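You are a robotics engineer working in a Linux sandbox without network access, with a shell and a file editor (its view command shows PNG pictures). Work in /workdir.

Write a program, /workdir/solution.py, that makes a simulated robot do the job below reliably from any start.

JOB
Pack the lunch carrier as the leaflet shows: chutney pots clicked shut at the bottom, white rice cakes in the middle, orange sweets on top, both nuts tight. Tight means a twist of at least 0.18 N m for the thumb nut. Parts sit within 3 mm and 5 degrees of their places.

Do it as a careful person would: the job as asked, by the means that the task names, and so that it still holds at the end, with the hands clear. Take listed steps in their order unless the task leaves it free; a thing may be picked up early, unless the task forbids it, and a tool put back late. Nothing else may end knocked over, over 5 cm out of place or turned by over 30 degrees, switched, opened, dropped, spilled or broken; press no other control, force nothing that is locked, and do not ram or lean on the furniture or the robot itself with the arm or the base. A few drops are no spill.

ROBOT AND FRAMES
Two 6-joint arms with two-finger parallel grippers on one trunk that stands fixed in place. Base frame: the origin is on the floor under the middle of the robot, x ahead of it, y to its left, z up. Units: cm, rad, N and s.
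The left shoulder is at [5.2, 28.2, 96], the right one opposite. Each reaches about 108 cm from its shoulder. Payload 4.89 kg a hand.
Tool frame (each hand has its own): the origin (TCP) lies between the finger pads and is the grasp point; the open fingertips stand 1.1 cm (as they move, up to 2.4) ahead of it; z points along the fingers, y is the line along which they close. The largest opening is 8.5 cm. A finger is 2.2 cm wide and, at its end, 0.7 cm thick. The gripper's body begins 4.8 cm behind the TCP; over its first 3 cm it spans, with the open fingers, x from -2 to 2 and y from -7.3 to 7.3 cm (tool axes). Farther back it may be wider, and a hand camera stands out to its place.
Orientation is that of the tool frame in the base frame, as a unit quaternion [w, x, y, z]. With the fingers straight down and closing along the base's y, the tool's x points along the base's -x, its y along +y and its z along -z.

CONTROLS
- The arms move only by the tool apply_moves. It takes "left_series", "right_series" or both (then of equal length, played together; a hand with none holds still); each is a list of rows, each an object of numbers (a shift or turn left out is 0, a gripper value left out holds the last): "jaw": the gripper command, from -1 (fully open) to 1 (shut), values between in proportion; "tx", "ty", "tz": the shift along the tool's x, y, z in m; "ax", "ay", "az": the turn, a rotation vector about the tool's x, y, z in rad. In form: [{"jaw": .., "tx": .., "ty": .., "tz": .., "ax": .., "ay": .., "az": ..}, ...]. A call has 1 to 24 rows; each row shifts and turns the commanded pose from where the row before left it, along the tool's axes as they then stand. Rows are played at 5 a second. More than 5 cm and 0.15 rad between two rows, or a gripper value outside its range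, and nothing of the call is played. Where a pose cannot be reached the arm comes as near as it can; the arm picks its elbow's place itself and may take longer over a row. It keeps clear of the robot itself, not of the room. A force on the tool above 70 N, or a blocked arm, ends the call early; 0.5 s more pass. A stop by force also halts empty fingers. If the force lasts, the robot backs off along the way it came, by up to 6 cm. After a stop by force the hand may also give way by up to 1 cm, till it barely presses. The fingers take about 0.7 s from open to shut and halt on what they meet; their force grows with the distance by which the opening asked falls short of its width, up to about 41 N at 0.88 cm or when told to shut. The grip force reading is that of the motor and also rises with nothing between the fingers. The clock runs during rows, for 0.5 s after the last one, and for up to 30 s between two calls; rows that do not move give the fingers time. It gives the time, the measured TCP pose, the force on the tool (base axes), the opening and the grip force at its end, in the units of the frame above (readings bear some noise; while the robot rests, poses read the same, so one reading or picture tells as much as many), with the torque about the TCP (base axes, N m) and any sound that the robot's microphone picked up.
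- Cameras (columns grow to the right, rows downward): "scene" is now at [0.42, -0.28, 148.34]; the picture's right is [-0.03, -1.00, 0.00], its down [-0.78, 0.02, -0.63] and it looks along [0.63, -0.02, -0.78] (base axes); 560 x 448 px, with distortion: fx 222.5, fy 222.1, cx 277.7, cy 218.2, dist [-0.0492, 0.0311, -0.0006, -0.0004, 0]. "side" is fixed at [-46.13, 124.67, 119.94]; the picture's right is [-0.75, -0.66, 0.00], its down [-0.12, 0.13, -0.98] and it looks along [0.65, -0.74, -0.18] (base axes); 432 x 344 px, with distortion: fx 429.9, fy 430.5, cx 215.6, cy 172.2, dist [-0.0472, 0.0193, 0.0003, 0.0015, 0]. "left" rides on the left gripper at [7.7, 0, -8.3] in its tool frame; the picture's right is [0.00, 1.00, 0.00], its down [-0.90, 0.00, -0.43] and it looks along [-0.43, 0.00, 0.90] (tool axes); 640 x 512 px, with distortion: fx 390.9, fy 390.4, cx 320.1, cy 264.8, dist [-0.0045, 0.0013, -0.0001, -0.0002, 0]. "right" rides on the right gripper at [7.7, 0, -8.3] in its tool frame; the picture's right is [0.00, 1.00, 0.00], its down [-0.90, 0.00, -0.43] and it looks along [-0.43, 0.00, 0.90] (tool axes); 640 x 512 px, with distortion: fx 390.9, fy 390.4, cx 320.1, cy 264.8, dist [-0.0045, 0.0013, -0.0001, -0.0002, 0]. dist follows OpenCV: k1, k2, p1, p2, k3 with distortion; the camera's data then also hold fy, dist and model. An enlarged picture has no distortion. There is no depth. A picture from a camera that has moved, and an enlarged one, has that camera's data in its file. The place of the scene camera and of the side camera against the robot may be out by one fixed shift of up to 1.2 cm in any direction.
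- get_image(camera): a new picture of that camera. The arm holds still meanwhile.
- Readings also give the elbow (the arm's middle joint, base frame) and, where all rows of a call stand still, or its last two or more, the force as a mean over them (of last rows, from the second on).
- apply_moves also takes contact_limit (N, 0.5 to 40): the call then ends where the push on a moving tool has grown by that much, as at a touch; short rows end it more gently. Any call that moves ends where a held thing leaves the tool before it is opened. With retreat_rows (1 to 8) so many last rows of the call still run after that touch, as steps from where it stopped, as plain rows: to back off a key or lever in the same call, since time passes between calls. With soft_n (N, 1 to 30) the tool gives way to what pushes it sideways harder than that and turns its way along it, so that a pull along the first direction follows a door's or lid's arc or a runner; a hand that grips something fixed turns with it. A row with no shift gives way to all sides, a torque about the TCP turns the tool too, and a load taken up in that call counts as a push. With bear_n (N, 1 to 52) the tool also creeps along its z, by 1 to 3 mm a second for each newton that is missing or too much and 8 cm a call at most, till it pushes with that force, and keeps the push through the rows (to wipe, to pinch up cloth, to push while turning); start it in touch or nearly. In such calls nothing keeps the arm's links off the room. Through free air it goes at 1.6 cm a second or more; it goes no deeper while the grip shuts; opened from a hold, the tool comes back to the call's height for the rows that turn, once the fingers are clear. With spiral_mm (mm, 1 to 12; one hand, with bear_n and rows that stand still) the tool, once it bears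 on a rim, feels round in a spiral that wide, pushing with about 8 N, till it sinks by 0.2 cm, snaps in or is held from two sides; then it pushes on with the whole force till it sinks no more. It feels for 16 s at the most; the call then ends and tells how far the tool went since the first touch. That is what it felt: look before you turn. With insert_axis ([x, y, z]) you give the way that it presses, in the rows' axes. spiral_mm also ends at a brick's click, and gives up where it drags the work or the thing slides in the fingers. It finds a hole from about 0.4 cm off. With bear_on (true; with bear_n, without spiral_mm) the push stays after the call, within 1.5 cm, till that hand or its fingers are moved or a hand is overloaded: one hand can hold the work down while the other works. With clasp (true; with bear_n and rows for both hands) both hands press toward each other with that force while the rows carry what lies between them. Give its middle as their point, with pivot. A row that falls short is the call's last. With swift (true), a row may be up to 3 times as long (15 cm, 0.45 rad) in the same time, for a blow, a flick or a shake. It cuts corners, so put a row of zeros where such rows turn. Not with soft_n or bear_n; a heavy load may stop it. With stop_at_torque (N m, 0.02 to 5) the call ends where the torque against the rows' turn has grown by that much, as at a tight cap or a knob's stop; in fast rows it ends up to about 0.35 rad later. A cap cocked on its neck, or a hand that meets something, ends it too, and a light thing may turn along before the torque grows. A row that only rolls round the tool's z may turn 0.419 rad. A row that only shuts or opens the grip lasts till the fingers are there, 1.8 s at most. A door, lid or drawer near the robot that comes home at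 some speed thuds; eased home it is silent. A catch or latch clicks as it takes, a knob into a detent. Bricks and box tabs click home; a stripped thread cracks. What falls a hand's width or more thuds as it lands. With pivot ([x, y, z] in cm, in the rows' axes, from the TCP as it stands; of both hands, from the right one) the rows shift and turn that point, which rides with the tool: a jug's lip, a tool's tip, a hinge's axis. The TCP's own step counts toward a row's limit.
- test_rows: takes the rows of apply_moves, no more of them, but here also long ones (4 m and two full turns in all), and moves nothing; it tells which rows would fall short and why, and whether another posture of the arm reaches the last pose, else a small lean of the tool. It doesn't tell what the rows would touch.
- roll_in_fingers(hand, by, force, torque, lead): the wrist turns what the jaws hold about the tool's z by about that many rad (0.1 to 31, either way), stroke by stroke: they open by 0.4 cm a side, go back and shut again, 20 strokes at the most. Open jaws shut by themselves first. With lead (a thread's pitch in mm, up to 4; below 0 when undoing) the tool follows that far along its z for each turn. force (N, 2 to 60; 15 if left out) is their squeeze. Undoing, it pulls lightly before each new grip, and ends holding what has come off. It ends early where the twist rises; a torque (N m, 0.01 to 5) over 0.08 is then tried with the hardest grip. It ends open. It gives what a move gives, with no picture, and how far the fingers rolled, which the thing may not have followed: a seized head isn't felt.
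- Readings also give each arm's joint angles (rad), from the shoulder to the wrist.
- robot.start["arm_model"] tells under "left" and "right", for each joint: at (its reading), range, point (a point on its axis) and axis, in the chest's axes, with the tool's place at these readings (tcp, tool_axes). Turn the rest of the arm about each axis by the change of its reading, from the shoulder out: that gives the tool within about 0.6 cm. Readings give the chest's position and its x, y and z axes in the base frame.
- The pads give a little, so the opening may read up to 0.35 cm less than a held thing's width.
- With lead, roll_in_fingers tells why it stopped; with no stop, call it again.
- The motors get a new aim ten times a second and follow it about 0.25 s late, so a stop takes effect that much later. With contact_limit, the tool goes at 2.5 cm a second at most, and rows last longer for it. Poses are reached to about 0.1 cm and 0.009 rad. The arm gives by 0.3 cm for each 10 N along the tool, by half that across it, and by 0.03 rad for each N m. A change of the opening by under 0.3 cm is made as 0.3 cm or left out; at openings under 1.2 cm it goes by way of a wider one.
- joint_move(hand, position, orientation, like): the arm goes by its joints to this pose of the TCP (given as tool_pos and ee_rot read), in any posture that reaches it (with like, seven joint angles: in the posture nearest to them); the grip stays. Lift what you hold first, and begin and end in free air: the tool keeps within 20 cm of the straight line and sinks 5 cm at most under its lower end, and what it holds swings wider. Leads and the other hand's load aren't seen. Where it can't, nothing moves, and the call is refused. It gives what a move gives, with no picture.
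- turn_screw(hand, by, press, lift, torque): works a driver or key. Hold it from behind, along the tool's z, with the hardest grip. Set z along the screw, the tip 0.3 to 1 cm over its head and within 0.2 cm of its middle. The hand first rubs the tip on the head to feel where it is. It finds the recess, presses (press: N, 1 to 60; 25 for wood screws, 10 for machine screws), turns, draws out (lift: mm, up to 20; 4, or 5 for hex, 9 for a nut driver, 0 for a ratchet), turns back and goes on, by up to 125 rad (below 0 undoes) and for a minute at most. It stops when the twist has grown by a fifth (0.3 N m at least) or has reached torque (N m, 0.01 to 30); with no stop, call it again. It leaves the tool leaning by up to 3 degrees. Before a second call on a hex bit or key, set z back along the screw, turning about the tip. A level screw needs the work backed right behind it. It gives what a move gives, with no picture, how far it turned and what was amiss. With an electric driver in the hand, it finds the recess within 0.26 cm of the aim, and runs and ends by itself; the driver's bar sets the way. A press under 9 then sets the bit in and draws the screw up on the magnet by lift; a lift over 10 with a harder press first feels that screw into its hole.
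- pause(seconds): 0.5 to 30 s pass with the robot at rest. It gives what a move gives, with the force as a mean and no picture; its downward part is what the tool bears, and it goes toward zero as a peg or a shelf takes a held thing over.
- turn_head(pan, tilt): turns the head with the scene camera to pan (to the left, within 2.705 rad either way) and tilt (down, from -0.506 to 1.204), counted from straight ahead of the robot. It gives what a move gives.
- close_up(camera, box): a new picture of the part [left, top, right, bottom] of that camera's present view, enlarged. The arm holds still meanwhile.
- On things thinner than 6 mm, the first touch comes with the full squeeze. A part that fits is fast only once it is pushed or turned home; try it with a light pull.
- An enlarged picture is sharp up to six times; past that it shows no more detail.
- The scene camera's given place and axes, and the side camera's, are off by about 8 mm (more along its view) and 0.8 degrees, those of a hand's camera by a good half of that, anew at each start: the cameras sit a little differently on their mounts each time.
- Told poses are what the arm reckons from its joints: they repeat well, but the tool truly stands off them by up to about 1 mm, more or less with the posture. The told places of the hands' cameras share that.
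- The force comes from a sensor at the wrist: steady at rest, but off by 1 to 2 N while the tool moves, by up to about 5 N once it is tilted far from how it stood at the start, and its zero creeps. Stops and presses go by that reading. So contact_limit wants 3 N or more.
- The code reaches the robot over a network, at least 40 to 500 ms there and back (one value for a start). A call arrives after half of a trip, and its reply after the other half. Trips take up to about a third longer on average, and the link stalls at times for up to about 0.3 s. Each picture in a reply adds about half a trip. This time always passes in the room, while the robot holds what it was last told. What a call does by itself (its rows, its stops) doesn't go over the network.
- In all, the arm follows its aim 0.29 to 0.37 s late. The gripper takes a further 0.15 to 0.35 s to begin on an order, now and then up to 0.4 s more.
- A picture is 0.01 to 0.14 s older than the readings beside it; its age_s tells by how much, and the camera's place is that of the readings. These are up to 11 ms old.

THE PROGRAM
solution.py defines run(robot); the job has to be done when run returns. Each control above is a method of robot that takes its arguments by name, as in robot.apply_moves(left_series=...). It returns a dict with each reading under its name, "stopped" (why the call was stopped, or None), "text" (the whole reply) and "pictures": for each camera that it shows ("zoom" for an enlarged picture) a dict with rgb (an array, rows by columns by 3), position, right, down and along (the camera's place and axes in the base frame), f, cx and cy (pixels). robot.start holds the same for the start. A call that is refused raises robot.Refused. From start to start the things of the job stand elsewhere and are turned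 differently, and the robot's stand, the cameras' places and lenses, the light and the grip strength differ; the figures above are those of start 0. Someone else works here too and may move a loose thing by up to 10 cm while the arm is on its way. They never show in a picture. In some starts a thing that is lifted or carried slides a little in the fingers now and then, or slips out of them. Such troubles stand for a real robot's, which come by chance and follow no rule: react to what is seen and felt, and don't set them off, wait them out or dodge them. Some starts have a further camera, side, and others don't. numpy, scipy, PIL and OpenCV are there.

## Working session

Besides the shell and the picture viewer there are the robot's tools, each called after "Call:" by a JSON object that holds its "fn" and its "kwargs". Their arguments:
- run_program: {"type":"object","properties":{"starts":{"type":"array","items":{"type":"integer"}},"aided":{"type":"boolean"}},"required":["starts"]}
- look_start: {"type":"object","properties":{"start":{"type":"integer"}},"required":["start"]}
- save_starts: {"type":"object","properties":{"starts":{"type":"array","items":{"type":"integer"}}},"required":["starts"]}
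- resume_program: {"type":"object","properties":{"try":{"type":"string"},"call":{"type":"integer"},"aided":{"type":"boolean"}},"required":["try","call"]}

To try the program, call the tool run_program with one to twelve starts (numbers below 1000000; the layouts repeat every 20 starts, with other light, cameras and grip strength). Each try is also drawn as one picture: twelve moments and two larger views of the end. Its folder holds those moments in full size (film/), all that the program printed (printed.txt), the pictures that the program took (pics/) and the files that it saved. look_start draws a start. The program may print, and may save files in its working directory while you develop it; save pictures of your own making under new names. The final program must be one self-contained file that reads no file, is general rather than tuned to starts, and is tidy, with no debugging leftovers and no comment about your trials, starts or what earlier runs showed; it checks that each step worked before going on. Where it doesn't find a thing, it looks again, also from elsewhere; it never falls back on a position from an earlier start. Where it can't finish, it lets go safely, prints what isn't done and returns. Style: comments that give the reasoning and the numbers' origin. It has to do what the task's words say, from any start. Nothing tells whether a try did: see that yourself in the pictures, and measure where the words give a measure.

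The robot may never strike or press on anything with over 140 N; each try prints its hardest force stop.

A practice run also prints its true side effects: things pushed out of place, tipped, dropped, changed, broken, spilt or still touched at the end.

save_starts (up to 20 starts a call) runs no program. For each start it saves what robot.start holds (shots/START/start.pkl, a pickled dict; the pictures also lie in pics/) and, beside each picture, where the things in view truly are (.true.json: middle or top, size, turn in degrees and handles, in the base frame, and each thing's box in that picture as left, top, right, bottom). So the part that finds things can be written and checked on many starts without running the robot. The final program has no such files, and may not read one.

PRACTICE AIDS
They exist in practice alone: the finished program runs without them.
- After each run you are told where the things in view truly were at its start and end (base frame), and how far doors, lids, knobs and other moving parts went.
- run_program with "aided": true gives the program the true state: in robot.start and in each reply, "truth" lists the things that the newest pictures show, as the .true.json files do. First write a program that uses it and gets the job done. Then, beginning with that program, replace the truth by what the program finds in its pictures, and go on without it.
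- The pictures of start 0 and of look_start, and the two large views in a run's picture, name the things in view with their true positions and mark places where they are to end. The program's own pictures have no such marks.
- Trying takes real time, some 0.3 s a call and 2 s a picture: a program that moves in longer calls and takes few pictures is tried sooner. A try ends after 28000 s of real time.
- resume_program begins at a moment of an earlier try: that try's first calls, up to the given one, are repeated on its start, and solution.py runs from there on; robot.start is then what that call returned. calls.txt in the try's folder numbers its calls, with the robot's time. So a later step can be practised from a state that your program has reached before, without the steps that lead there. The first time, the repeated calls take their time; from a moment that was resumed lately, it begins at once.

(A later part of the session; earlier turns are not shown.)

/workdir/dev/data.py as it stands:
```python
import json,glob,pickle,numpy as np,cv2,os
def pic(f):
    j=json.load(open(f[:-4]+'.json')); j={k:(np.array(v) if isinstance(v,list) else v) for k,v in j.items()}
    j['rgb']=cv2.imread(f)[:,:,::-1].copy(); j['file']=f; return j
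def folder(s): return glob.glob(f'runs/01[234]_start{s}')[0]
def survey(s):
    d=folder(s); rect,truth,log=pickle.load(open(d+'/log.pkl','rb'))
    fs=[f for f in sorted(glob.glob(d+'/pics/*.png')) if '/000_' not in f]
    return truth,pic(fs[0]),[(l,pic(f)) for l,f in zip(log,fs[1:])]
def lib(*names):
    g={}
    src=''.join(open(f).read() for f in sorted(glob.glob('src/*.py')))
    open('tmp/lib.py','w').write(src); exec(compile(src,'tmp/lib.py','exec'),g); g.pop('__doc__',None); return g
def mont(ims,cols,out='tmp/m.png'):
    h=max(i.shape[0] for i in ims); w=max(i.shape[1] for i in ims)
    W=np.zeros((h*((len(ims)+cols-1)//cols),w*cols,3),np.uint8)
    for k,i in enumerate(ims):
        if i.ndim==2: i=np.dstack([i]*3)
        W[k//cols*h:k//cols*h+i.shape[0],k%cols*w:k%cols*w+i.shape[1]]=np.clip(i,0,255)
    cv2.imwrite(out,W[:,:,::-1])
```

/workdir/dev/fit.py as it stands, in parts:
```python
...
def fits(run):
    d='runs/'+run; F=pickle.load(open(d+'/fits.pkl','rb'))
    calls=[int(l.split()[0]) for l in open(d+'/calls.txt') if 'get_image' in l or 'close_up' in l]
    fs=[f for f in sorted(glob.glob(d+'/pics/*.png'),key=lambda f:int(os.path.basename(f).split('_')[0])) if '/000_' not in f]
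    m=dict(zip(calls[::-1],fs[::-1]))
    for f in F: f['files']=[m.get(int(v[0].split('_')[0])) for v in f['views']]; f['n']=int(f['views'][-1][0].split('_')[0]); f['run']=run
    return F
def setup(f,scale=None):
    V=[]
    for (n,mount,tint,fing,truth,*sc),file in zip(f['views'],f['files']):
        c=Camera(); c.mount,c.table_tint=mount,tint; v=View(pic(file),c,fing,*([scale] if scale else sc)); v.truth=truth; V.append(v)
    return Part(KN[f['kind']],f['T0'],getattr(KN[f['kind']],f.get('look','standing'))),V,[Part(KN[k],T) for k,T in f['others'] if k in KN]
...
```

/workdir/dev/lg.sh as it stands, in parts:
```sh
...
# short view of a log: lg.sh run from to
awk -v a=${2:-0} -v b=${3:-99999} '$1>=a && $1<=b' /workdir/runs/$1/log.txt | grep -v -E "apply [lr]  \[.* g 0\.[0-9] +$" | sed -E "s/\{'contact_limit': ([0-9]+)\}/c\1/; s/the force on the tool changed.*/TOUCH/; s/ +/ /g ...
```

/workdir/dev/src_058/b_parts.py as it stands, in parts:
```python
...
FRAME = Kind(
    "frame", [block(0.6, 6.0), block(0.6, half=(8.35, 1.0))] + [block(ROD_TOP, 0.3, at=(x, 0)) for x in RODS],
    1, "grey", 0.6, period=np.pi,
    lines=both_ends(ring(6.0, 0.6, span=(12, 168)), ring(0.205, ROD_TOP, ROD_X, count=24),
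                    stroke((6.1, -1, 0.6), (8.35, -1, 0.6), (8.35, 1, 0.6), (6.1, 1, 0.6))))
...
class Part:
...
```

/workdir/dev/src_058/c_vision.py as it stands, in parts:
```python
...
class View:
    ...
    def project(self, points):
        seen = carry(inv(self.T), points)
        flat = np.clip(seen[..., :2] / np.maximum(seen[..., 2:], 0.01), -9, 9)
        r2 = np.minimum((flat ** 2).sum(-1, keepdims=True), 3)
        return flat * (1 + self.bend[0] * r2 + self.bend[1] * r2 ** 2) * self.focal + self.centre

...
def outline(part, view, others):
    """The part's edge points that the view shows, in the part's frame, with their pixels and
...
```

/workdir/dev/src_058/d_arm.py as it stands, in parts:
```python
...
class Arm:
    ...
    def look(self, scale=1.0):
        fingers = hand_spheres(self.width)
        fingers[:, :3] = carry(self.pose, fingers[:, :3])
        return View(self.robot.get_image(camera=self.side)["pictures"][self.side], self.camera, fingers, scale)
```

```bash
cd /workdir && cat > tmp/t3.py <<'EOF'
import sys; sys.path.insert(0,'dev')
from fit import *
ims=[]
def crop(v,p,R=70):
    c=v.project(p).astype(int); im=cv2.copyMakeBorder(v.rgb,R,R,R,R,0)[c[1]:c[1]+2*R,c[0]:c[0]+2*R]; return cv2.resize(im,(300,300),interpolation=cv2.INTER_CUBIC)
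for f in fits('058_start80'):
    if f['n']==284 and f['by']=='search':
        p,V,O=setup(f); ims+=[crop(v,Part(p.kind,f['T']).middle) for v in V]
    if f['n']==298:
        p,V,O=setup(f,1); ims+=[crop(V[0],p.middle,110)]
for f in fits('058_start82'):
    if 605<f['n']<636 and f['by'] in ('put',) or f['n']==649 and f['by']=='inspect' or f['by']=='check_hold' and 622<f['n']<636 and len(ims)<8:
        p,V,O=setup(f,1); ims+=[crop(V[0],np.array([63.9,11.3,89]),110)]
mont(ims,5)
EOF
python3 tmp/t3.py; awk '$1>=545 && $1<=638' runs/058_start82/log.txt | grep -v "w 8.5\|w 8.4\|check_hold" | sed 's/the force on the tool changed.*/TOUCH/;s/{.contact_limit.: //' | cut -c1-150
```

```text
 578 1005.3   turns run_down left 2 3 4 3 2 2 2 3 3 2 3 3 4 2 2 5 3 2 other [-2.0, 1.6, 18.5]
 584 1020.4   fit follow_carrier handle q 0.88 moved [0.14 0.15 0.  ] [ 0.   0.  -0.6] 
 584 1020.4   fit confirm thumb nut q 0.71 moved [-0.15 -0.11  0.  ] [ 0.  0. -0.] 
 584 1020.4   fit inspect frame q 0.91 moved [ 0.14 -0.22  0.  ] [0.  0.  1.8] 
 584 1020.4   placed 0 1 2 3 4 5 6 7 8 9 10 11 12 13 14
 584 1020.4 PUT 15
 584 1020.4   plan thumb nut [73.68 40.25] cost 1.43 left lean 10 yaw 10 -> -42 [63.77 11.3  88.59] 0.1s
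 585 1022.0      apply l  [36.69, 51.22, 109.96] F [1.0, -0.2, 0.6] Mz -0.02 w 3.96 g 0.1  
 589 1032.8   fit reach thumb nut q 0.69 moved [ 0.03 -0.    0.  ] [0. 0. 0.] 
 593 1039.4      apply l 5} [73.6, 40.21, 77.46] F [0.1, -0.2, 0.8] Mz 0.0 w 3.96 g 0.1  
 594 1041.4      apply l  [73.6, 40.21, 77.46] F [0.2, -0.1, 0.8] Mz 0.0 w 2.61 g 20.7  
 599 1047.0   fit follow_carrier handle q 0.86 moved [ 0.02 -0.07  0.  ] [ 0.   0.  -0.2] 
 599 1047.0   fit put frame q 0.45 moved [0.03 0.17 0.  ] [ 0.  0. -0.] 
 603 1053.0      apply l 4} [63.71, 11.32, 93.17] F [0.1, -0.2, 0.6] Mz 0.01 w 2.61 g 20.9  
 608 1058.1      apply l 4} [63.65, 11.34, 92.49] F [0.9, -0.2, 0.1] Mz -0.02 w 2.61 g 20.5  
 609 1059.6      apply l 3} [63.65, 11.33, 92.38] F [0.6, -0.7, 0.7] Mz 0.01 w 2.61 g 20.6  TOUCH
 613 1064.5      apply l 4} [63.81, 11.43, 92.47] F [0.3, -0.2, 0.7] Mz -0.01 w 2.61 g 20.8  
 614 1066.1      apply l 3} [63.8, 11.44, 92.37] F [0.7, -0.3, 1.3] Mz 0.01 w 2.61 g 20.3  TOUCH
 618 1072.3      apply l 4} [63.66, 11.46, 92.48] F [0.3, -0.7, 0.6] Mz 0.01 w 2.61 g 20.6  
 619 1074.0      apply l 3} [63.65, 11.44, 92.39] F [0.8, -0.8, 1.4] Mz 0.02 w 2.61 g 20.7  TOUCH
 623 1080.2      apply l 4} [63.56, 11.19, 92.51] F [0.5, -0.2, 0.9] Mz 0.0 w 2.61 g 20.6  
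 624 1081.8      apply l 3} [63.56, 11.26, 92.37] F [0.7, -0.6, 1.5] Mz -0.01 w 2.61 g 20.5  TOUCH
 628 1088.0      apply l 4} [63.71, 11.09, 92.46] F [0.9, -0.7, 0.0] Mz 0.0 w 2.61 g 20.3  
 629 1089.6      apply l 3} [63.73, 11.09, 92.39] F [0.4, -0.8, 0.5] Mz -0.01 w 2.61 g 20.6  TOUCH
 634 1102.7      apply l 4} [63.87, 11.12, 92.47] F [0.5, -0.3, -0.1] Mz -0.01 w 2.57 g 20.5  
 635 1104.3      apply l 3} [63.87, 11.13, 92.39] F [0.6, -0.7, 0.8] Mz -0.02 w 2.57 g 20.1  TOUCH
```

View /workdir/tmp/m.png

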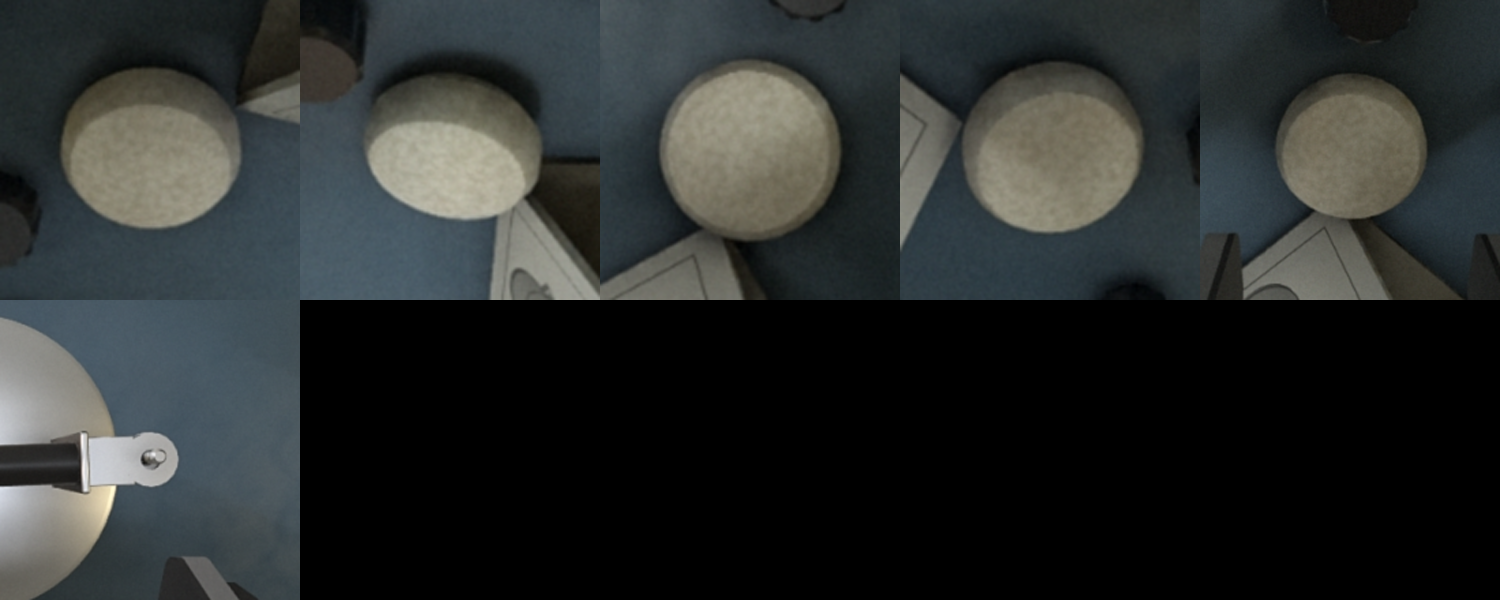

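```bash
cd /workdir && F='s/the force on the tool changed.*/TOUCH/;s/{.contact_limit.: //;s/  */ /g'; awk '$1>=720 && $1<=1000' runs/058_start82/log.txt | grep -v "check_hold\|apply\|placed\|TAKE_ST\|PRINT\|EMPTY\|SURVEY\|EXAMINE\|search" | sed "$F" | cut -c1-150; for r in 84:667 91:613; do echo == $r; awk -v n=${r#*:} '$1>=n-75 && $1<=n+32' runs/058_start${r%:*}/log.txt | grep  "fit \(follow\|put\|inspect\|confirm\)\|TOUCH\|changed by\|PUT\|examined" | sed "$F;s/Mz.*//" | cut -c1-120; done
```

```text
 725 1289.6 fit follow_carrier handle q 0.90 moved [-0. -0.02 0. ] [ 0. 0. -0.1] 
 725 1289.6 fit put frame q 0.22 moved [-0.15 -0.01 0. ] [0. 0. 0.] 
 775 1369.8 fit follow_carrier handle q 0.80 moved [-0.01 -0.11 0. ] [0. 0. 1.1] 
 775 1369.8 fit confirm thumb nut q 0.53 moved [0.87 0.22 0. ] [0. 0. 0.] 
 775 1369.8 fit confirm thumb nut q 0.71 moved [-0.01 0.01 0. ] [ 0. 0. -0.] 
 775 1369.8 fit inspect frame q 0.00 moved [-0. 0. 0.] [0. 0. 0.] 
 775 1369.8 PUT 15
 775 1369.8 plan thumb nut [64.85 10.78] cost 0.91 left lean -0 yaw -43 -> -43 [64.06 11.21 88.59] 0.0s
 779 1380.5 fit reach thumb nut q 0.52 moved [-0.43 -0.06 0. ] [0. 0. 0.] 
 789 1392.4 fit follow_carrier handle q 0.87 moved [ 0.01 -0.05 0. ] [ 0. 0. -0.1] 
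 789 1392.4 fit put frame q 0.32 moved [-0.18 0.1 0. ] [ 0. 0. -0.] 
 834 1466.5 fit follow_carrier handle q 0.71 moved [-0. 0.02 0. ] [ 0. 0. -0.1] 
 834 1466.5 fit confirm thumb nut q 0.48 moved [ 0.4 -0.15 0. ] [ 0. 0. -0.] 
 834 1466.5 fit confirm thumb nut q 0.74 moved [-0.02 0.01 0. ] [0. 0. 0.] 
 834 1466.5 fit inspect frame q 0.00 moved [0. 0. 0.] [ 0. 0. -0.] 
 834 1466.5 plan thumb nut [64.26 10.82] cost 0.91 left lean -0 yaw -43 -> -43 [64.26 10.82 88.59] 0.0s
 834 1466.5 plan hold right cost inf z [-0.11 0.32 -0.94] x [ 0.31 -0.89 -0.34]
 834 1466.5 plan thumb nut [64.26 10.82] cost 1.00 right lean -0 yaw -43 -> -43 [64.26 10.82 88.59] 0.0s
 834 1466.5 plan hold left cost inf z [-0.11 0.32 -0.94] x [ 0.31 -0.89 -0.34]
 853 1498.1 found 18 frame[69.5 6.3 74. ] leaflet[86.8 9.4 74. ] tray[ 76.8 -21. 74. ]
 855 1508.2 fit follow_carrier handle q 0.88 moved [ 0.03 -0.09 0. ] [ 0. 0. -1.6] 
 855 1508.2 fit confirm thumb nut q 0.33 moved [ 0.12 -0.11 0. ] [0. 0. 0.] 
 855 1508.2 fit confirm thumb nut q 0.74 moved [ 0.04 -0.01 0. ] [ 0. 0. -0.] 
 855 1508.2 fit inspect frame q 0.22 moved [-0.07 -0.04 0. ] [0. 0. 0.5] 
 864 1552.9 examined True thumb nut[64.7 10.4 90.2]t141
 864 1552.9 RESCUE thumb nut
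 864 1552.9 rescue plan thumb nut[64.7 10.4 90.2]t141 cost 9.03 left width 2.6 hand 61 -> 65 goal [45.38 16.62 74.2 ] t14 2.5s
 867 1571.5 fit reach thumb nut q 0.79 moved [-0.04 -0.02 -0.08] [-0. -0. 0.] 
 891 1618.1 examined True thumb nut[45.9 16.8 74. ]
 893 1629.2 fit follow_carrier handle q 0.92 moved [ 0.07 -0.01 0. ] [0. 0. 0.2] 
 893 1629.2 fit confirm thumb nut q 0.82 moved [-0.04 -0. 0. ] [0. 0. 0.] 
 893 1629.2 fit inspect frame q 0.61 moved [-0.03 0.06 0. ] [ 0. 0. -0.7] 
 893 1629.2 PUT 15
 893 1629.2 plan thumb nut [45.86 16.77] cost 0.80 left lean -0 yaw -17 -> -43 [64.17 11.33 88.59] 0.1s
 896 1636.1 fit reach thumb nut q 0.72 moved [ 0.03 -0.02 0. ] [0. 0. 0.] 
 906 1649.7 fit follow_carrier handle q 0.92 moved [ 0.01 -0.06 0. ] [ 0. 0. -0.2] 
 906 1649.7 fit put frame q 0.38 moved [-0.16 0.12 0. ] [0. 0. 0.] 
 955 1728.7 fit follow_carrier handle q 0.86 moved [-0.02 0.18 0. ] [ 0. 0. -0.8] 
 955 1728.7 fit confirm thumb nut q 0.32 moved [ 0.55 -0.11 0. ] [ 0. 0. -0.] 
 955 1728.7 fit confirm thumb nut q 0.80 moved [0. 0.01 0. ] [0. 0. 0.] 
 955 1728.7 fit inspect frame q 0.65 moved [ 0.01 -0.04 0. ] [0. 0. 0.5] 
 955 1728.7 !! TROUBLE in put the thumb nut is not in its place
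 974 1757.8 found 17 frame[69.5 6.3 74. ] leaflet[86.8 9.4 74. ] tray[ 76.8 -21.1 74. ]
 976 1770.6 fit follow_carrier handle q 0.89 moved [0.03 0.01 0. ] [0. 0. 1.6] 
 976 1770.6 fit confirm thumb nut q 0.36 moved [ 0.67 -0.57 0. ] [0. 0. 0.] 
 976 1770.6 fit confirm thumb nut q 0.66 moved [ 0.04 -0.01 0. ] [0. 0. 0.] 
 976 1770.6 fit inspect frame q 0.00 moved [0. 0. 0.] [0. 0. 0.] 
 976 1770.6 PUT 15
 976 1770.6 plan thumb nut [64.29 10.59] cost 0.96 left lean -0 yaw -34 -> -44 [64.21 11.47 88.59] 0.1s
 980 1780.8 fit reach thumb nut q 0.45 moved [-0.24 0.24 0. ] [ 0. 0. -0.] 
 990 1796.4 !! TROUBLE in put the fingers missed the thumb nut
== 84:667
 640 1280.2 fit follow_carrier handle q 0.90 moved [0.19 0.01 0. ] [ 0. 0. -0.3] 
 640 1280.2 fit confirm thumb nut q 0.78 moved [-0.3 0.05 0. ] [0. 0. 0.] 
 640 1280.2 fit inspect frame q 0.91 moved [-0.1 -0.01 0. ] [0. 0. 0.2] 
 640 1280.2 PUT 15
 652 1300.5 fit follow_carrier handle q 0.94 moved [ 0.02 -0.02 0. ] [ 0. 0. -0.] 
 652 1300.5 fit put frame q 0.80 moved [-0.11 -0.04 0. ] [0. 0. 0.] 
 662 1315.5 apply l 3} [59.71, 8.03, 91.92] F [-1.8, 0.9, 1.5] 
 667 1324.9 fit follow_carrier handle q 0.57 moved [-0.02 -0.01 0. ] [0. 0. 0.7] 
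 667 1324.9 fit inspect frame q 0.17 moved [0.22 0.19 0. ] [ 0. 0. -2.] 
 689 1372.7 fit follow_carrier handle q 0.63 moved [0.05 0.04 0. ] [0. 0. 2.2] 
 689 1372.7 fit confirm thumb nut q 0.61 moved [0. 0.04 0. ] [0. 0. 0.] 
 689 1372.7 fit confirm thumb nut q 0.73 moved [0. 0.01 0. ] [ 0. 0. -0.] 
 689 1372.7 fit inspect frame q 0.00 moved [-0. 0. 0.] [0. 0. 0.] 
 696 1390.1 apply r 3} [67.21, 0.71, 94.95] F [-0.5, -1.4, 1.7] 
== 91:613
 586 1103.5 fit follow_carrier handle q 0.83 moved [ 0.18 -0.09 0. ] [ 0. 0. -0.1] 
 586 1103.5 fit confirm thumb nut q 0.86 moved [-0.34 0.08 0. ] [0. 0. 0.] 
 586 1103.5 fit inspect frame q 0.91 moved [-0.06 -0. 0. ] [0. 0. 0.] 
 586 1103.5 PUT 15
 598 1124.9 fit follow_carrier handle q 0.84 moved [-0.1 -0.02 0. ] [0. 0. 0.1] 
 598 1124.9 fit put frame q 0.90 moved [-0.05 0.02 0. ] [0. 0. 0.] 
 608 1139.4 apply l 3} [71.51, 6.1, 91.83] F [-1.1, -0.2, -0.7] 
 613 1148.4 fit follow_carrier handle q 0.53 moved [0.13 0.03 0. ] [ 0. 0. -0.2] 
 613 1148.4 fit inspect frame q 0.00 moved [0. 0. 0.] [0. 0. 0.] 
 636 1198.7 fit follow_carrier handle q 0.73 moved [-0.03 0.03 0. ] [0. 0. 0.7] 
 636 1198.7 fit confirm thumb nut q 0.70 moved [-0.03 -0.02 0. ] [0. 0. 0.] 
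 636 1198.7 fit confirm thumb nut q 0.90 moved [0.1 0.01 0. ] [ 0. 0. -0.] 
 636 1198.7 fit inspect frame q 0.00 moved [0. 0. 0.] [0. 0. 0.] 
 643 1217.5 apply r 3} [78.16, -1.87, 94.97] F [0.4, 0.5, 0.2] 
```

```bash
cd /workdir && sed -n '/^FRAME/,/^KINDS/p' src/b_parts.py; sed -n '/^class Look/,/^class Part/p' src/b_parts.py | head -50
```

```text
FRAME = Kind(
    "frame", [block(0.6, 6.0), block(0.6, half=(8.35, 1.0))] + [block(ROD_TOP, 0.3, at=(x, 0)) for x in RODS],
    1, "grey", 0.6, period=np.pi,
    lines=both_ends(ring(6.0, 0.6, span=(12, 168)), ring(0.205, ROD_TOP, ROD_X, count=24),
                    stroke((6.1, -1, 0.6), (8.35, -1, 0.6), (8.35, 1, 0.6), (6.1, 1, 0.6))))
BARE_RODS = Look(both_ends(ring(0.205, ROD_TOP, ROD_X, count=8)), [turned((0.3, 5), (0.3, ROD_TOP), x=x) for x in RODS])
TIN = Kind(
    "tin", [block(4.4, 6.2, wall=0.3), block(FLOOR, 6.2)] + [block(3.8, 1.0, at=(x, 0), bottom=3.4) for x in RODS],
    3, "grey", 4.3, period=np.pi, patch=[block(0, 6.2), block(0, 1.0, half=(ROD_X, 0))],
    lines=eyelets(0.99, 3.8) + both_ends(
        ring(6.21, 4.39, span=(10, 170)), ring(5.93, 4.39, span=(0, 180)), ring(5.76, FLOOR, span=(0, 180), count=16),
        ring(2.53, FLOOR, y=WELL_Y, count=16), ring(2.7, 0.74, y=WELL_Y, count=16)),
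    under=eyelets(0.99, 3.4) + [ring(5.6, 0), ring(6.2, 0.35)], walls=[turned((6.2, 0.35), (6.2, 4.4))])
LID = Kind(
    "carrier lid", [block(1.0, 6.25), block(0.8, 1.0, half=(ROD_X, 0)), block(2.4, 0.78)], 1, "grey", 0.7, period=np.pi,
    lines=eyelets(1.0, 0.8) + both_ends(ring(6.25, 0.68, span=(10, 170))),
    under=eyelets(1.0, 0.4) + both_ends(ring(6.25, 0.4, span=(10, 170))) + [ring(5.7, 0)],
    bodies=[turned((0.78, 1.1), (0.78, 2.2), (0.58, 2.4))])
BRACKETS = eyelets(1.1, 0.4) + both_ends(*[stroke((6.6, y, 0.4), (3.7, y, 0.4), (3.7, y, 5.2)) for y in (0.98, -0.98)],
                                         *[stroke((x, -1, 5.27), (x, 1, 5.27), count=6) for x in (3.44, 3.71)])
HANDLE = Kind(
    "handle", [block(0.4, 1.05, half=(1.5, 0), at=(x, 0)) for x in (5.9, -5.9)] + [block(5.1, half=(3.5, 0.5), bottom=3.8)]
    + [block(5.3, half=(0.2, 1.0), at=(x, 0)) for x in (3.55, -3.55)], 1, "grey", 0.4, period=np.pi,
    patch=[block(0.4, 1.0, half=(1.4, 0), at=(x, 0)) for x in (6, -6)],
    lines=BRACKETS, under=BRACKETS, bodies=[turned((0.65, -3.4), (0.65, 3.4), x=4.45)[:, ::-1]])
POT = Kind("chutney pot", [block(2.7, 2.0)], 2, "chutney", 2.5, lines=[ring(2.0, 2.7, count=24), ring(1.85, 2.7, count=72)],
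           under=[ring(1.75, 0)], walls=[turned((1.75, 0), (2.0, 0.27), (2.0, 2.7))])
CAP = Kind("pot lid", [block(1.2, 2.3)], 2, "red", 0.7, lines=[ring(2.3, 1.1)],
           under=[ring(2.28, 0.02), ring(2.07, 0.02)], bodies=[turned((2.28, 0.02), (2.3, 1.1), (2.2, 1.2))])
# From above, an empty well has the outline of a cake; the crease round the cake's top tells them apart.
LENS = turned((1.4, 0), (2.2, 0.37), (2.4, 1.43), (2.03, 2.02), (1.4, 2.27), (0.1, 2.4))
CAKE = Kind("rice cake", [block(2.4, 2.38)], 2, "white", 1.5, lines=[ring(2.0, 2.02, count=110)], bodies=[LENS])
CAKE.held = Look(bodies=[LENS * (1, 0.94, 1)])      # the fingers squeeze it a little
BALL = [(1.74 * np.cos(a), 1.56 + 1.74 * np.sin(a)) for a in np.linspace(-0.08, 1.4, 12)]      # it sits in a paper cup
SWEET = Kind("sweet", [block(3.3, 2.08)], 2, "orange", 1.7, bodies=[turned(*BALL), turned((1.68, 0), (2.05, 1.3), *BALL)])
NUT = Kind("thumb nut", [block(1.9, 1.3)], 2, "black", 1.3, lines=[ring(1.1, 1.9, count=96)], under=[ring(0.8, 0, count=70)],
           bodies=[turned((0.8, 0), (1.25, 0.55), (1.25, 1.65), (1.1, 1.9))])
TRAY = Kind(
    "tray", [block(FLOOR, 1.5, half=(11, 7.5)), block(1.2, 1.5, half=(11, 7.5), wall=1.0)], 1, "not blue", 1.0, period=np.pi,
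    lines=both_ends(stroke((10.5, 9, 1), (-10.5, 9, 1), count=24), stroke((12.5, -7, 1), (12.5, 7, 1), count=24)))
# The leaflet is a board that leans back on a stand; its bulk is modelled as a flight of steps.
LEAFLET = Kind(
    "leaflet", [block(3 * k + 2, half=(21, 9.5 - 0.83 * k), at=(0, 9.5 + 0.83 * k)) for k in range(10)],
    1, "grey", 0.5, period=2 * np.pi, patch=[block(0, half=(21, 5), at=(0, 5))],
    lines=[stroke((-21, 15.1, 27), (-21, 0, 0.55), (21, 0, 0.55), (21, 15.1, 27), count=32)])
KINDS = [LEAFLET, TRAY, TIN, FRAME, LID, HANDLE, CAP, SWEET, CAKE, POT, NUT]
class Look:
    """The edges that a thing shows. lines: its sharp edges, seen from above; under: those seen
    from below. bodies: its convex pieces, whose outline depends on the view."""

    def __init__(self, lines=(), bodies=(), under=()):
        self.lines, self.bodies, self.under = list(lines), list(bodies), list(under if under or bodies else lines)


class Kind:
    """blocks: its bulk. colour, at the height patch_z and within the outline of patch, marks it from
    afar. period: the turn after which it looks the same (0 if round). walls: bodies of steel, which
    mirror the table while the thing stands, and so are of use only for a fallen one."""

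    def __init__(self, name, blocks, count=1, colour=None, patch_z=0.0, patch=None, period=0.0, walls=(), **edges):
        self.name, self.blocks, self.count, self.period = name, blocks, count, period
        self.colour, self.patch_z, self.patch = colour, patch_z, patch or blocks
        self.standing = self.held = Look(**edges)
        self.fallen = Look(self.standing.lines, self.standing.bodies + list(walls), self.standing.under)
        self.height = max(b[6] for b in blocks)
        self.radius = max(np.hypot(abs(b[0]) + b[2], abs(b[1]) + b[3]) + b[4] for b in blocks)

    def bulk(self):
        """Points about 1 cm apart that fill it."""
        layers = np.linspace(0.3, self.height - 0.3, int(self.height + 0.8))
        grid = np.vstack([plan_grid((0, 0), self.radius, z, 1.0) for z in layers])
        return grid[depth_outside(self.blocks, grid) < 0.27]


ROD_X, ROD_TOP, PITCH = 7.4, 15.0, 0.1      # the rods have an M6 thread
RODS = (ROD_X, -ROD_X)
WELL_Y, FLOOR = 3.0, 0.4        # a tin's two wells; the floor's height in a tin and in the tray

FRAME = Kind(
    "frame", [block(0.6, 6.0), block(0.6, half=(8.35, 1.0))] + [block(ROD_TOP, 0.3, at=(x, 0)) for x in RODS],
    1, "grey", 0.6, period=np.pi,
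    lines=both_ends(ring(6.0, 0.6, span=(12, 168)), ring(0.205, ROD_TOP, ROD_X, count=24),
                    stroke((6.1, -1, 0.6), (8.35, -1, 0.6), (8.35, 1, 0.6), (6.1, 1, 0.6))))
BARE_RODS = Look(both_ends(ring(0.205, ROD_TOP, ROD_X, count=8)), [turned((0.3, 5), (0.3, ROD_TOP), x=x) for x in RODS])
TIN = Kind(
    "tin", [block(4.4, 6.2, wall=0.3), block(FLOOR, 6.2)] + [block(3.8, 1.0, at=(x, 0), bottom=3.4) for x in RODS],
    3, "grey", 4.3, period=np.pi, patch=[block(0, 6.2), block(0, 1.0, half=(ROD_X, 0))],
    lines=eyelets(0.99, 3.8) + both_ends(
        ring(6.21, 4.39, span=(10, 170)), ring(5.93, 4.39, span=(0, 180)), ring(5.76, FLOOR, span=(0, 180), count=16),
        ring(2.53, FLOOR, y=WELL_Y, count=16), ring(2.7, 0.74, y=WELL_Y, count=16)),
    under=eyelets(0.99, 3.4) + [ring(5.6, 0), ring(6.2, 0.35)], walls=[turned((6.2, 0.35), (6.2, 4.4))])
LID = Kind(
    "carrier lid", [block(1.0, 6.25), block(0.8, 1.0, half=(ROD_X, 0)), block(2.4, 0.78)], 1, "grey", 0.7, period=np.pi,
    lines=eyelets(1.0, 0.8) + both_ends(ring(6.25, 0.68, span=(10, 170))),
    under=eyelets(1.0, 0.4) + both_ends(ring(6.25, 0.4, span=(10, 170))) + [ring(5.7, 0)],
```

```bash
cd /workdir; F='s/the force on the tool changed.*/TOUCH/;s/{.contact_limit.: //;s/  */ /g'; awk '$1>=1100 && $1<=1200' runs/058_start82/log.txt | grep -v "placed\|TAKE_ST\|PRINT\|EMPTY\|SURVEY\|EXAMINE\|w 8.[45]" | sed "$F" | cut -c1-150; cat > tmp/t3.py <<'EOF'
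import sys; sys.path.insert(0,'dev')
from fit import *
ims=[]
def crop(v,p,R,parts):
    c=v.project(p).astype(int); im=cv2.copyMakeBorder(v.rgb,R,R,R,R,0)[c[1]:c[1]+2*R,c[0]:c[0]+2*R]; k=380/(2*R); im=cv2.resize(im,(380,380),interpolation=cv2.INTER_CUBIC)
    for q,col,O in parts:
        for px in outline(q,v,O)[1]: cv2.circle(im,tuple(np.int32((px-c+R+.5)*k).tolist()),1,col,-1)
    return im
for f in fits('058_start82'):
    if f['kind']=='frame' and f['n'] in (584,599,649,906):
        p,V,O=setup(f); ims+=[crop(V[0],np.array([63.9,11.4,89]),40,[(p,(255,0,0),O),(Part(FRAME,f['T']),(0,255,0),O)])]
mont(ims,4)
EOF
python3 tmp/t3.py
```

```text
1100 2044.9 apply l 4} [64.22, 11.43, 92.18] F [0.3, -0.5, 0.4] Mz -0.01 w 2.57 g 20.2 
1101 2046.1 apply l 3} [64.23, 11.43, 92.15] F [0.2, -0.8, 0.8] Mz -0.02 w 2.57 g 20.2 TOUCH
1102 2047.4 apply l [64.23, 11.43, 92.15] F [0.3, -0.8, 0.7] Mz -0.02 w 3.4 g 0.1 
1106 2054.9 fit follow_carrier handle q 0.87 moved [0.01 0.01 0. ] [0. 0. 0.1] 
1106 2054.9 fit confirm thumb nut q 0.31 moved [ 0.56 -0.03 0. ] [ 0. 0. -0.] 
1106 2054.9 fit confirm thumb nut q 0.76 moved [-0.03 0. 0. ] [ 0. 0. -0.] 
1106 2054.9 fit inspect frame q 0.70 moved [-0.01 0.02 0. ] [ 0. 0. -0.1] 
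1106 2054.9 !! TROUBLE in put the thumb nut is not in its place
1125 2083.8 found 17 frame[69.5 6.4 74. ] leaflet[86.7 9.4 74. ] tray[ 76.8 -21.1 74. ]
1127 2096.6 fit follow_carrier handle q 0.86 moved [ 0.12 -0.02 0. ] [0. 0. 1.6] 
1127 2096.6 fit confirm thumb nut q 0.13 moved [-0.08 -0.12 0. ] [0. 0. 0.] 
1127 2096.6 fit confirm thumb nut q 0.71 moved [ 0.04 -0. 0. ] [0. 0. 0.] 
1127 2096.6 fit inspect frame q 0.48 moved [-0.06 -0.04 0. ] [0. 0. 0.5] 
1127 2096.6 search thumb nut[65.1 10.8 89.2]t88 near [64.26 11.34 89.88] views 8 score 0.26 q 0.70 25s
1136 2142.3 search thumb nut[65.1 10.8 89.3]t89 near [65.94 10.28 89.19] views 4 score 0.51 q 0.75 9s
1136 2142.3 examined True thumb nut[65.1 10.8 89.3]t89
1136 2142.3 RESCUE thumb nut
1136 2142.3 rescue plan thumb nut[65.1 10.8 89.3]t89 cost 20.20 left width 2.6 hand 23 -> 20 goal [45.38 7.62 74.61] t49 1.9s
1137 2155.9 apply l [65.94, 6.87, 99.27] F [0.9, -0.2, 1.0] Mz 0.01 w 3.6 g 0.0 
1139 2160.7 fit reach thumb nut q 0.59 moved [-0.03 -0.05 0.02] [-0. -0. 0.] 
1143 2167.3 apply l 5} [65.73, 9.83, 91.29] F [0.9, -0.9, 0.8] Mz -0.01 w 3.6 g 0.0 
1144 2168.6 apply l [65.73, 9.82, 91.28] F [0.1, -0.4, 1.5] Mz -0.02 w 2.51 g 20.8 
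1150 2181.3 apply l 4} [44.92, 7.84, 77.28] F [-0.5, -0.3, 0.4] Mz 0.02 w 2.51 g 21.1 
1151 2183.4 apply l 3} [44.93, 7.81, 76.97] F [0.2, -0.3, 1.3] Mz 0.01 w 2.51 g 20.3 TOUCH
1152 2184.7 apply l [44.92, 7.81, 76.97] F [0.1, -0.3, 1.1] Mz 0.02 w 3.63 g 0.1 
1162 2203.3 search thumb nut[44.1 7.8 74. ] near [46.01 7.26 75.22] views 4 score 0.86 q 0.81 7s
1162 2203.3 examined True thumb nut[44.1 7.8 74. ]
1164 2213.3 fit follow_carrier handle q 0.88 moved [ 0.07 -0.04 0. ] [0. 0. 0.1] 
1164 2213.3 fit confirm thumb nut q 0.79 moved [-0.05 0.02 0. ] [0. 0. 0.] 
1164 2213.3 fit inspect frame q 0.70 moved [ 0.04 -0.1 0. ] [ 0. 0. -0.3] 
1164 2213.3 PUT 15
1164 2213.3 plan thumb nut [44.15 7.78] cost 0.80 left lean -0 yaw -30 -> -44 [64.3 11.28 88.59] 0.1s
1165 2215.3 apply l [71.81, 8.7, 99.18] F [0.4, 1.3, -0.2] Mz 0.03 w 4.03 g 0.0 
1167 2220.0 fit reach thumb nut q 0.88 moved [-0.03 -0.05 0. ] [0. 0. 0.] 
1170 2225.4 apply l 5} [44.08, 7.71, 77.28] F [0.9, 0.6, 1.1] Mz 0.0 w 4.03 g 0.1 
1171 2226.8 apply l [44.08, 7.71, 77.29] F [0.7, 0.6, 1.0] Mz -0.01 w 2.51 g 20.6 
1172 2226.8 fit check_hold thumb nut q 0.89 moved [ 0. -0.03 0. ] [0. 0. 0.] 
1172 2226.8 fit check_hold thumb nut q 0.89 moved [ 0.02 -0.03 -0.02] [0. 0. 0.] 
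1174 2230.7 apply l [56.51, 9.96, 91.06] F [0.1, 0.3, 0.1] Mz -0.05 w 2.05 g 0.1 thud the held thing left the tool; the commanded pose i
1174 2230.7 !! TROUBLE in put the thumb nut has slipped out
1175 2232.1 apply l [56.51, 9.96, 91.04] F [-0.7, -0.1, -0.2] Mz -0.04 w 3.43 g 0.1 
1194 2263.3 found 18 frame[69.5 6.3 74. ] leaflet[86.8 9.4 74. ] tray[ 76.8 -21.1 74. ] thumb nut[59.6 8. 74. ]
```

View /workdir/tmp/m.png

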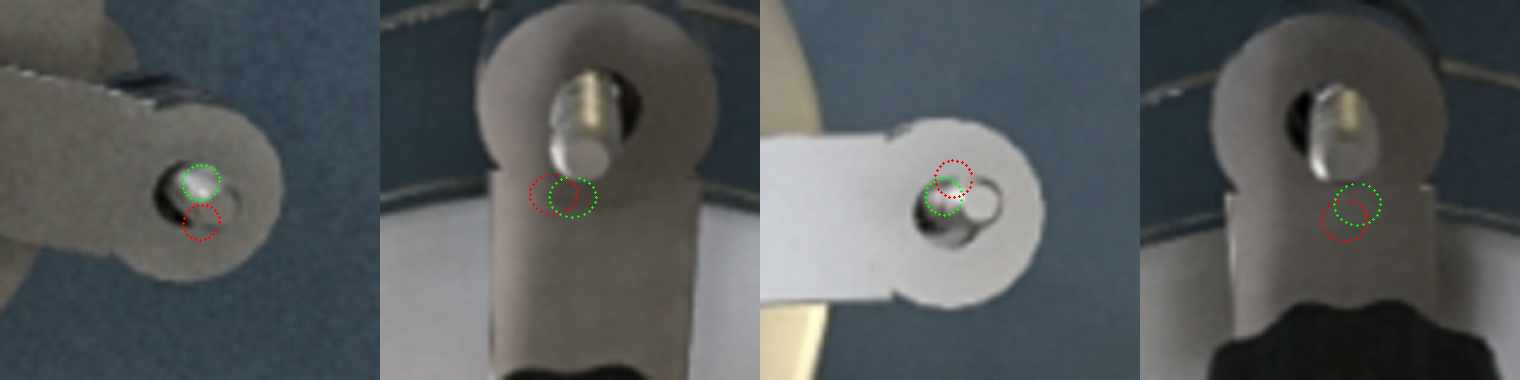

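```bash
cd /workdir && F='s/the force on the tool changed.*/TOUCH/;s/{.contact_limit.: //;s/  */ /g'; awk '$1>=1194' runs/058_start82/log.txt | grep -v "placed\|TAKE_ST\|PRINT\|SURVEY\|EXAMINE\|w 8.[45]\|check_hold" | sed "$F" | cut -c1-150; python3 - <<'EOF'
import sys; sys.path.insert(0,'dev')
from data import *
d='runs/058_start82'; calls=[int(l.split()[0]) for l in open(d+'/calls.txt') if 'get_image' in l]
fs=sorted((f for f in glob.glob(d+'/pics/*.png') if '/000_' not in f),key=lambda f:int(os.path.basename(f).split('_')[0])); ims=[]
for c,f in list(zip(calls[::-1],fs[::-1]))[::-1]:
    if 1192<=c<=1240:
        im=cv2.resize(pic(f)['rgb'],None,fx=.4,fy=.4,interpolation=cv2.INTER_AREA); cv2.putText(im,'%d %s'%(c,f.split('_')[-1][0]),(2,14),0,.5,(255,255,0),1); ims.append(im)
mont(ims,6)
EOF
```

```text
1194 2263.3 found 18 frame[69.5 6.3 74. ] leaflet[86.8 9.4 74. ] tray[ 76.8 -21.1 74. ] thumb nut[59.6 8. 74. ]
1205 2296.2 search thumb nut[59.6 7.9 74. ]t0 near [59.6 7.98 74.94] views 4 score 0.68 q 0.75 7s
1205 2296.2 examined True thumb nut[59.6 7.9 74. ]
1207 2306.7 fit follow_carrier handle q 0.91 moved [ 0.15 -0.06 0. ] [0. 0. 0.5] 
1207 2306.7 fit confirm thumb nut q 0.78 moved [-0. 0. 0.] [0. 0. 0.] 
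1207 2306.7 fit inspect frame q 0.57 moved [-0. -0. 0.] [0. 0. 0.] 
1207 2306.7 PUT 14
1207 2306.7 plan thumb nut [74.54 1.59] cost 1.11 left lean -0 yaw -44 -> -44 [74.86 0.94 88.59] 0.1s
1208 2308.9 apply l [71.8, 8.57, 99.13] F [-0.5, 0.7, -0.7] Mz 0.04 w 3.99 g 0.1 
1210 2312.6 fit reach thumb nut q 0.84 moved [ 0.01 -0.01 0. ] [0. 0. 0.] 
1212 2316.9 apply l 5} [74.56, 1.63, 91.26] F [0.0, 0.0, 0.5] Mz -0.01 w 3.99 g 0.1 
1213 2319.0 apply l [74.56, 1.62, 91.26] F [0.0, 0.1, 0.0] Mz 0.0 w 2.57 g 20.5 
1218 2322.4 fit follow_carrier handle q 0.22 moved [ 0.3 -0.18 0. ] [ 0. 0. -0.1] 
1218 2322.4 !! TROUBLE in put the carrier is not where it was
1218 2322.4 EMPTY_HAND
1223 2328.0 apply l 4} [74.66, 1.41, 96.78] F [0.2, 0.0, -8.3] Mz -0.03 w 2.51 g 19.8 TOUCH
1224 2329.1 apply l 4} [74.63, 1.39, 96.79] F [1.8, -0.1, -6.5] Mz -0.04 w 2.51 g 20.3 TOUCH
1225 2330.3 apply l [74.62, 1.39, 96.81] F [0.8, 0.2, 0.5] Mz -0.03 w 3.46 g 0.0 
1244 2359.2 found 17 frame[75.7 0.4 74. ] leaflet[86.8 9.4 74. ] tray[ 76.8 -21.1 74. ] thumb nut[59.6 8. 74. ]
1246 2371.9 fit follow_carrier handle q 0.72 moved [ 0.09 -0.15 0. ] [ 0. 0. -1.1] 
1246 2371.9 fit confirm thumb nut q 0.15 moved [-0.2 -0.05 0. ] [ 0. 0. -0.] 
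1246 2371.9 fit confirm thumb nut q 0.66 moved [-0.78 0.28 0. ] [ 0. 0. -0.] 
1246 2371.9 fit inspect frame q 0.28 moved [ 0.08 -0.15 0. ] [ 0. 0. -0.6] 
1246 2371.9 PUT 14
1246 2371.9 plan thumb nut [80.21 -4.56] cost 0.87 right lean -0 yaw -49 -> -49 [80.51 -5.33 88.59] 0.1s
1247 2373.7 apply r [75.82, 1.31, 99.65] F [-0.4, 0.8, 1.1] Mz -0.01 w 3.99 g 0.1 
1249 2378.5 fit reach thumb nut q 0.81 moved [-0.18 0.1 0. ] [ 0. 0. -0.] 
1252 2383.9 apply r 5} [80.13, -4.36, 91.87] F [0.3, 0.3, 1.1] Mz -0.02 w 3.99 g 0.0 
1253 2386.0 apply r [80.15, -4.35, 91.89] F [0.2, 0.5, 1.0] Mz -0.01 w 2.57 g 20.0 
1258 2389.4 fit follow_carrier handle q 0.14 moved [-0.04 0.04 0. ] [0. 0. 0.] 
1258 2389.4 !! TROUBLE in put the carrier is not where it was
1258 2389.4 EMPTY_HAND
1263 2395.1 apply r 4} [80.01, -4.18, 97.84] F [0.6, -0.1, -7.1] Mz -0.02 w 2.51 g 20.2 TOUCH
1264 2396.2 apply r 4} [80.04, -4.22, 97.82] F [0.5, -0.2, -6.6] Mz -0.02 w 2.51 g 20.1 TOUCH
1265 2397.6 apply r [79.95, -4.22, 97.84] F [0.4, 0.1, 0.9] Mz -0.03 w 3.4 g 0.0 
1267 2403.1 real 3128 s
```

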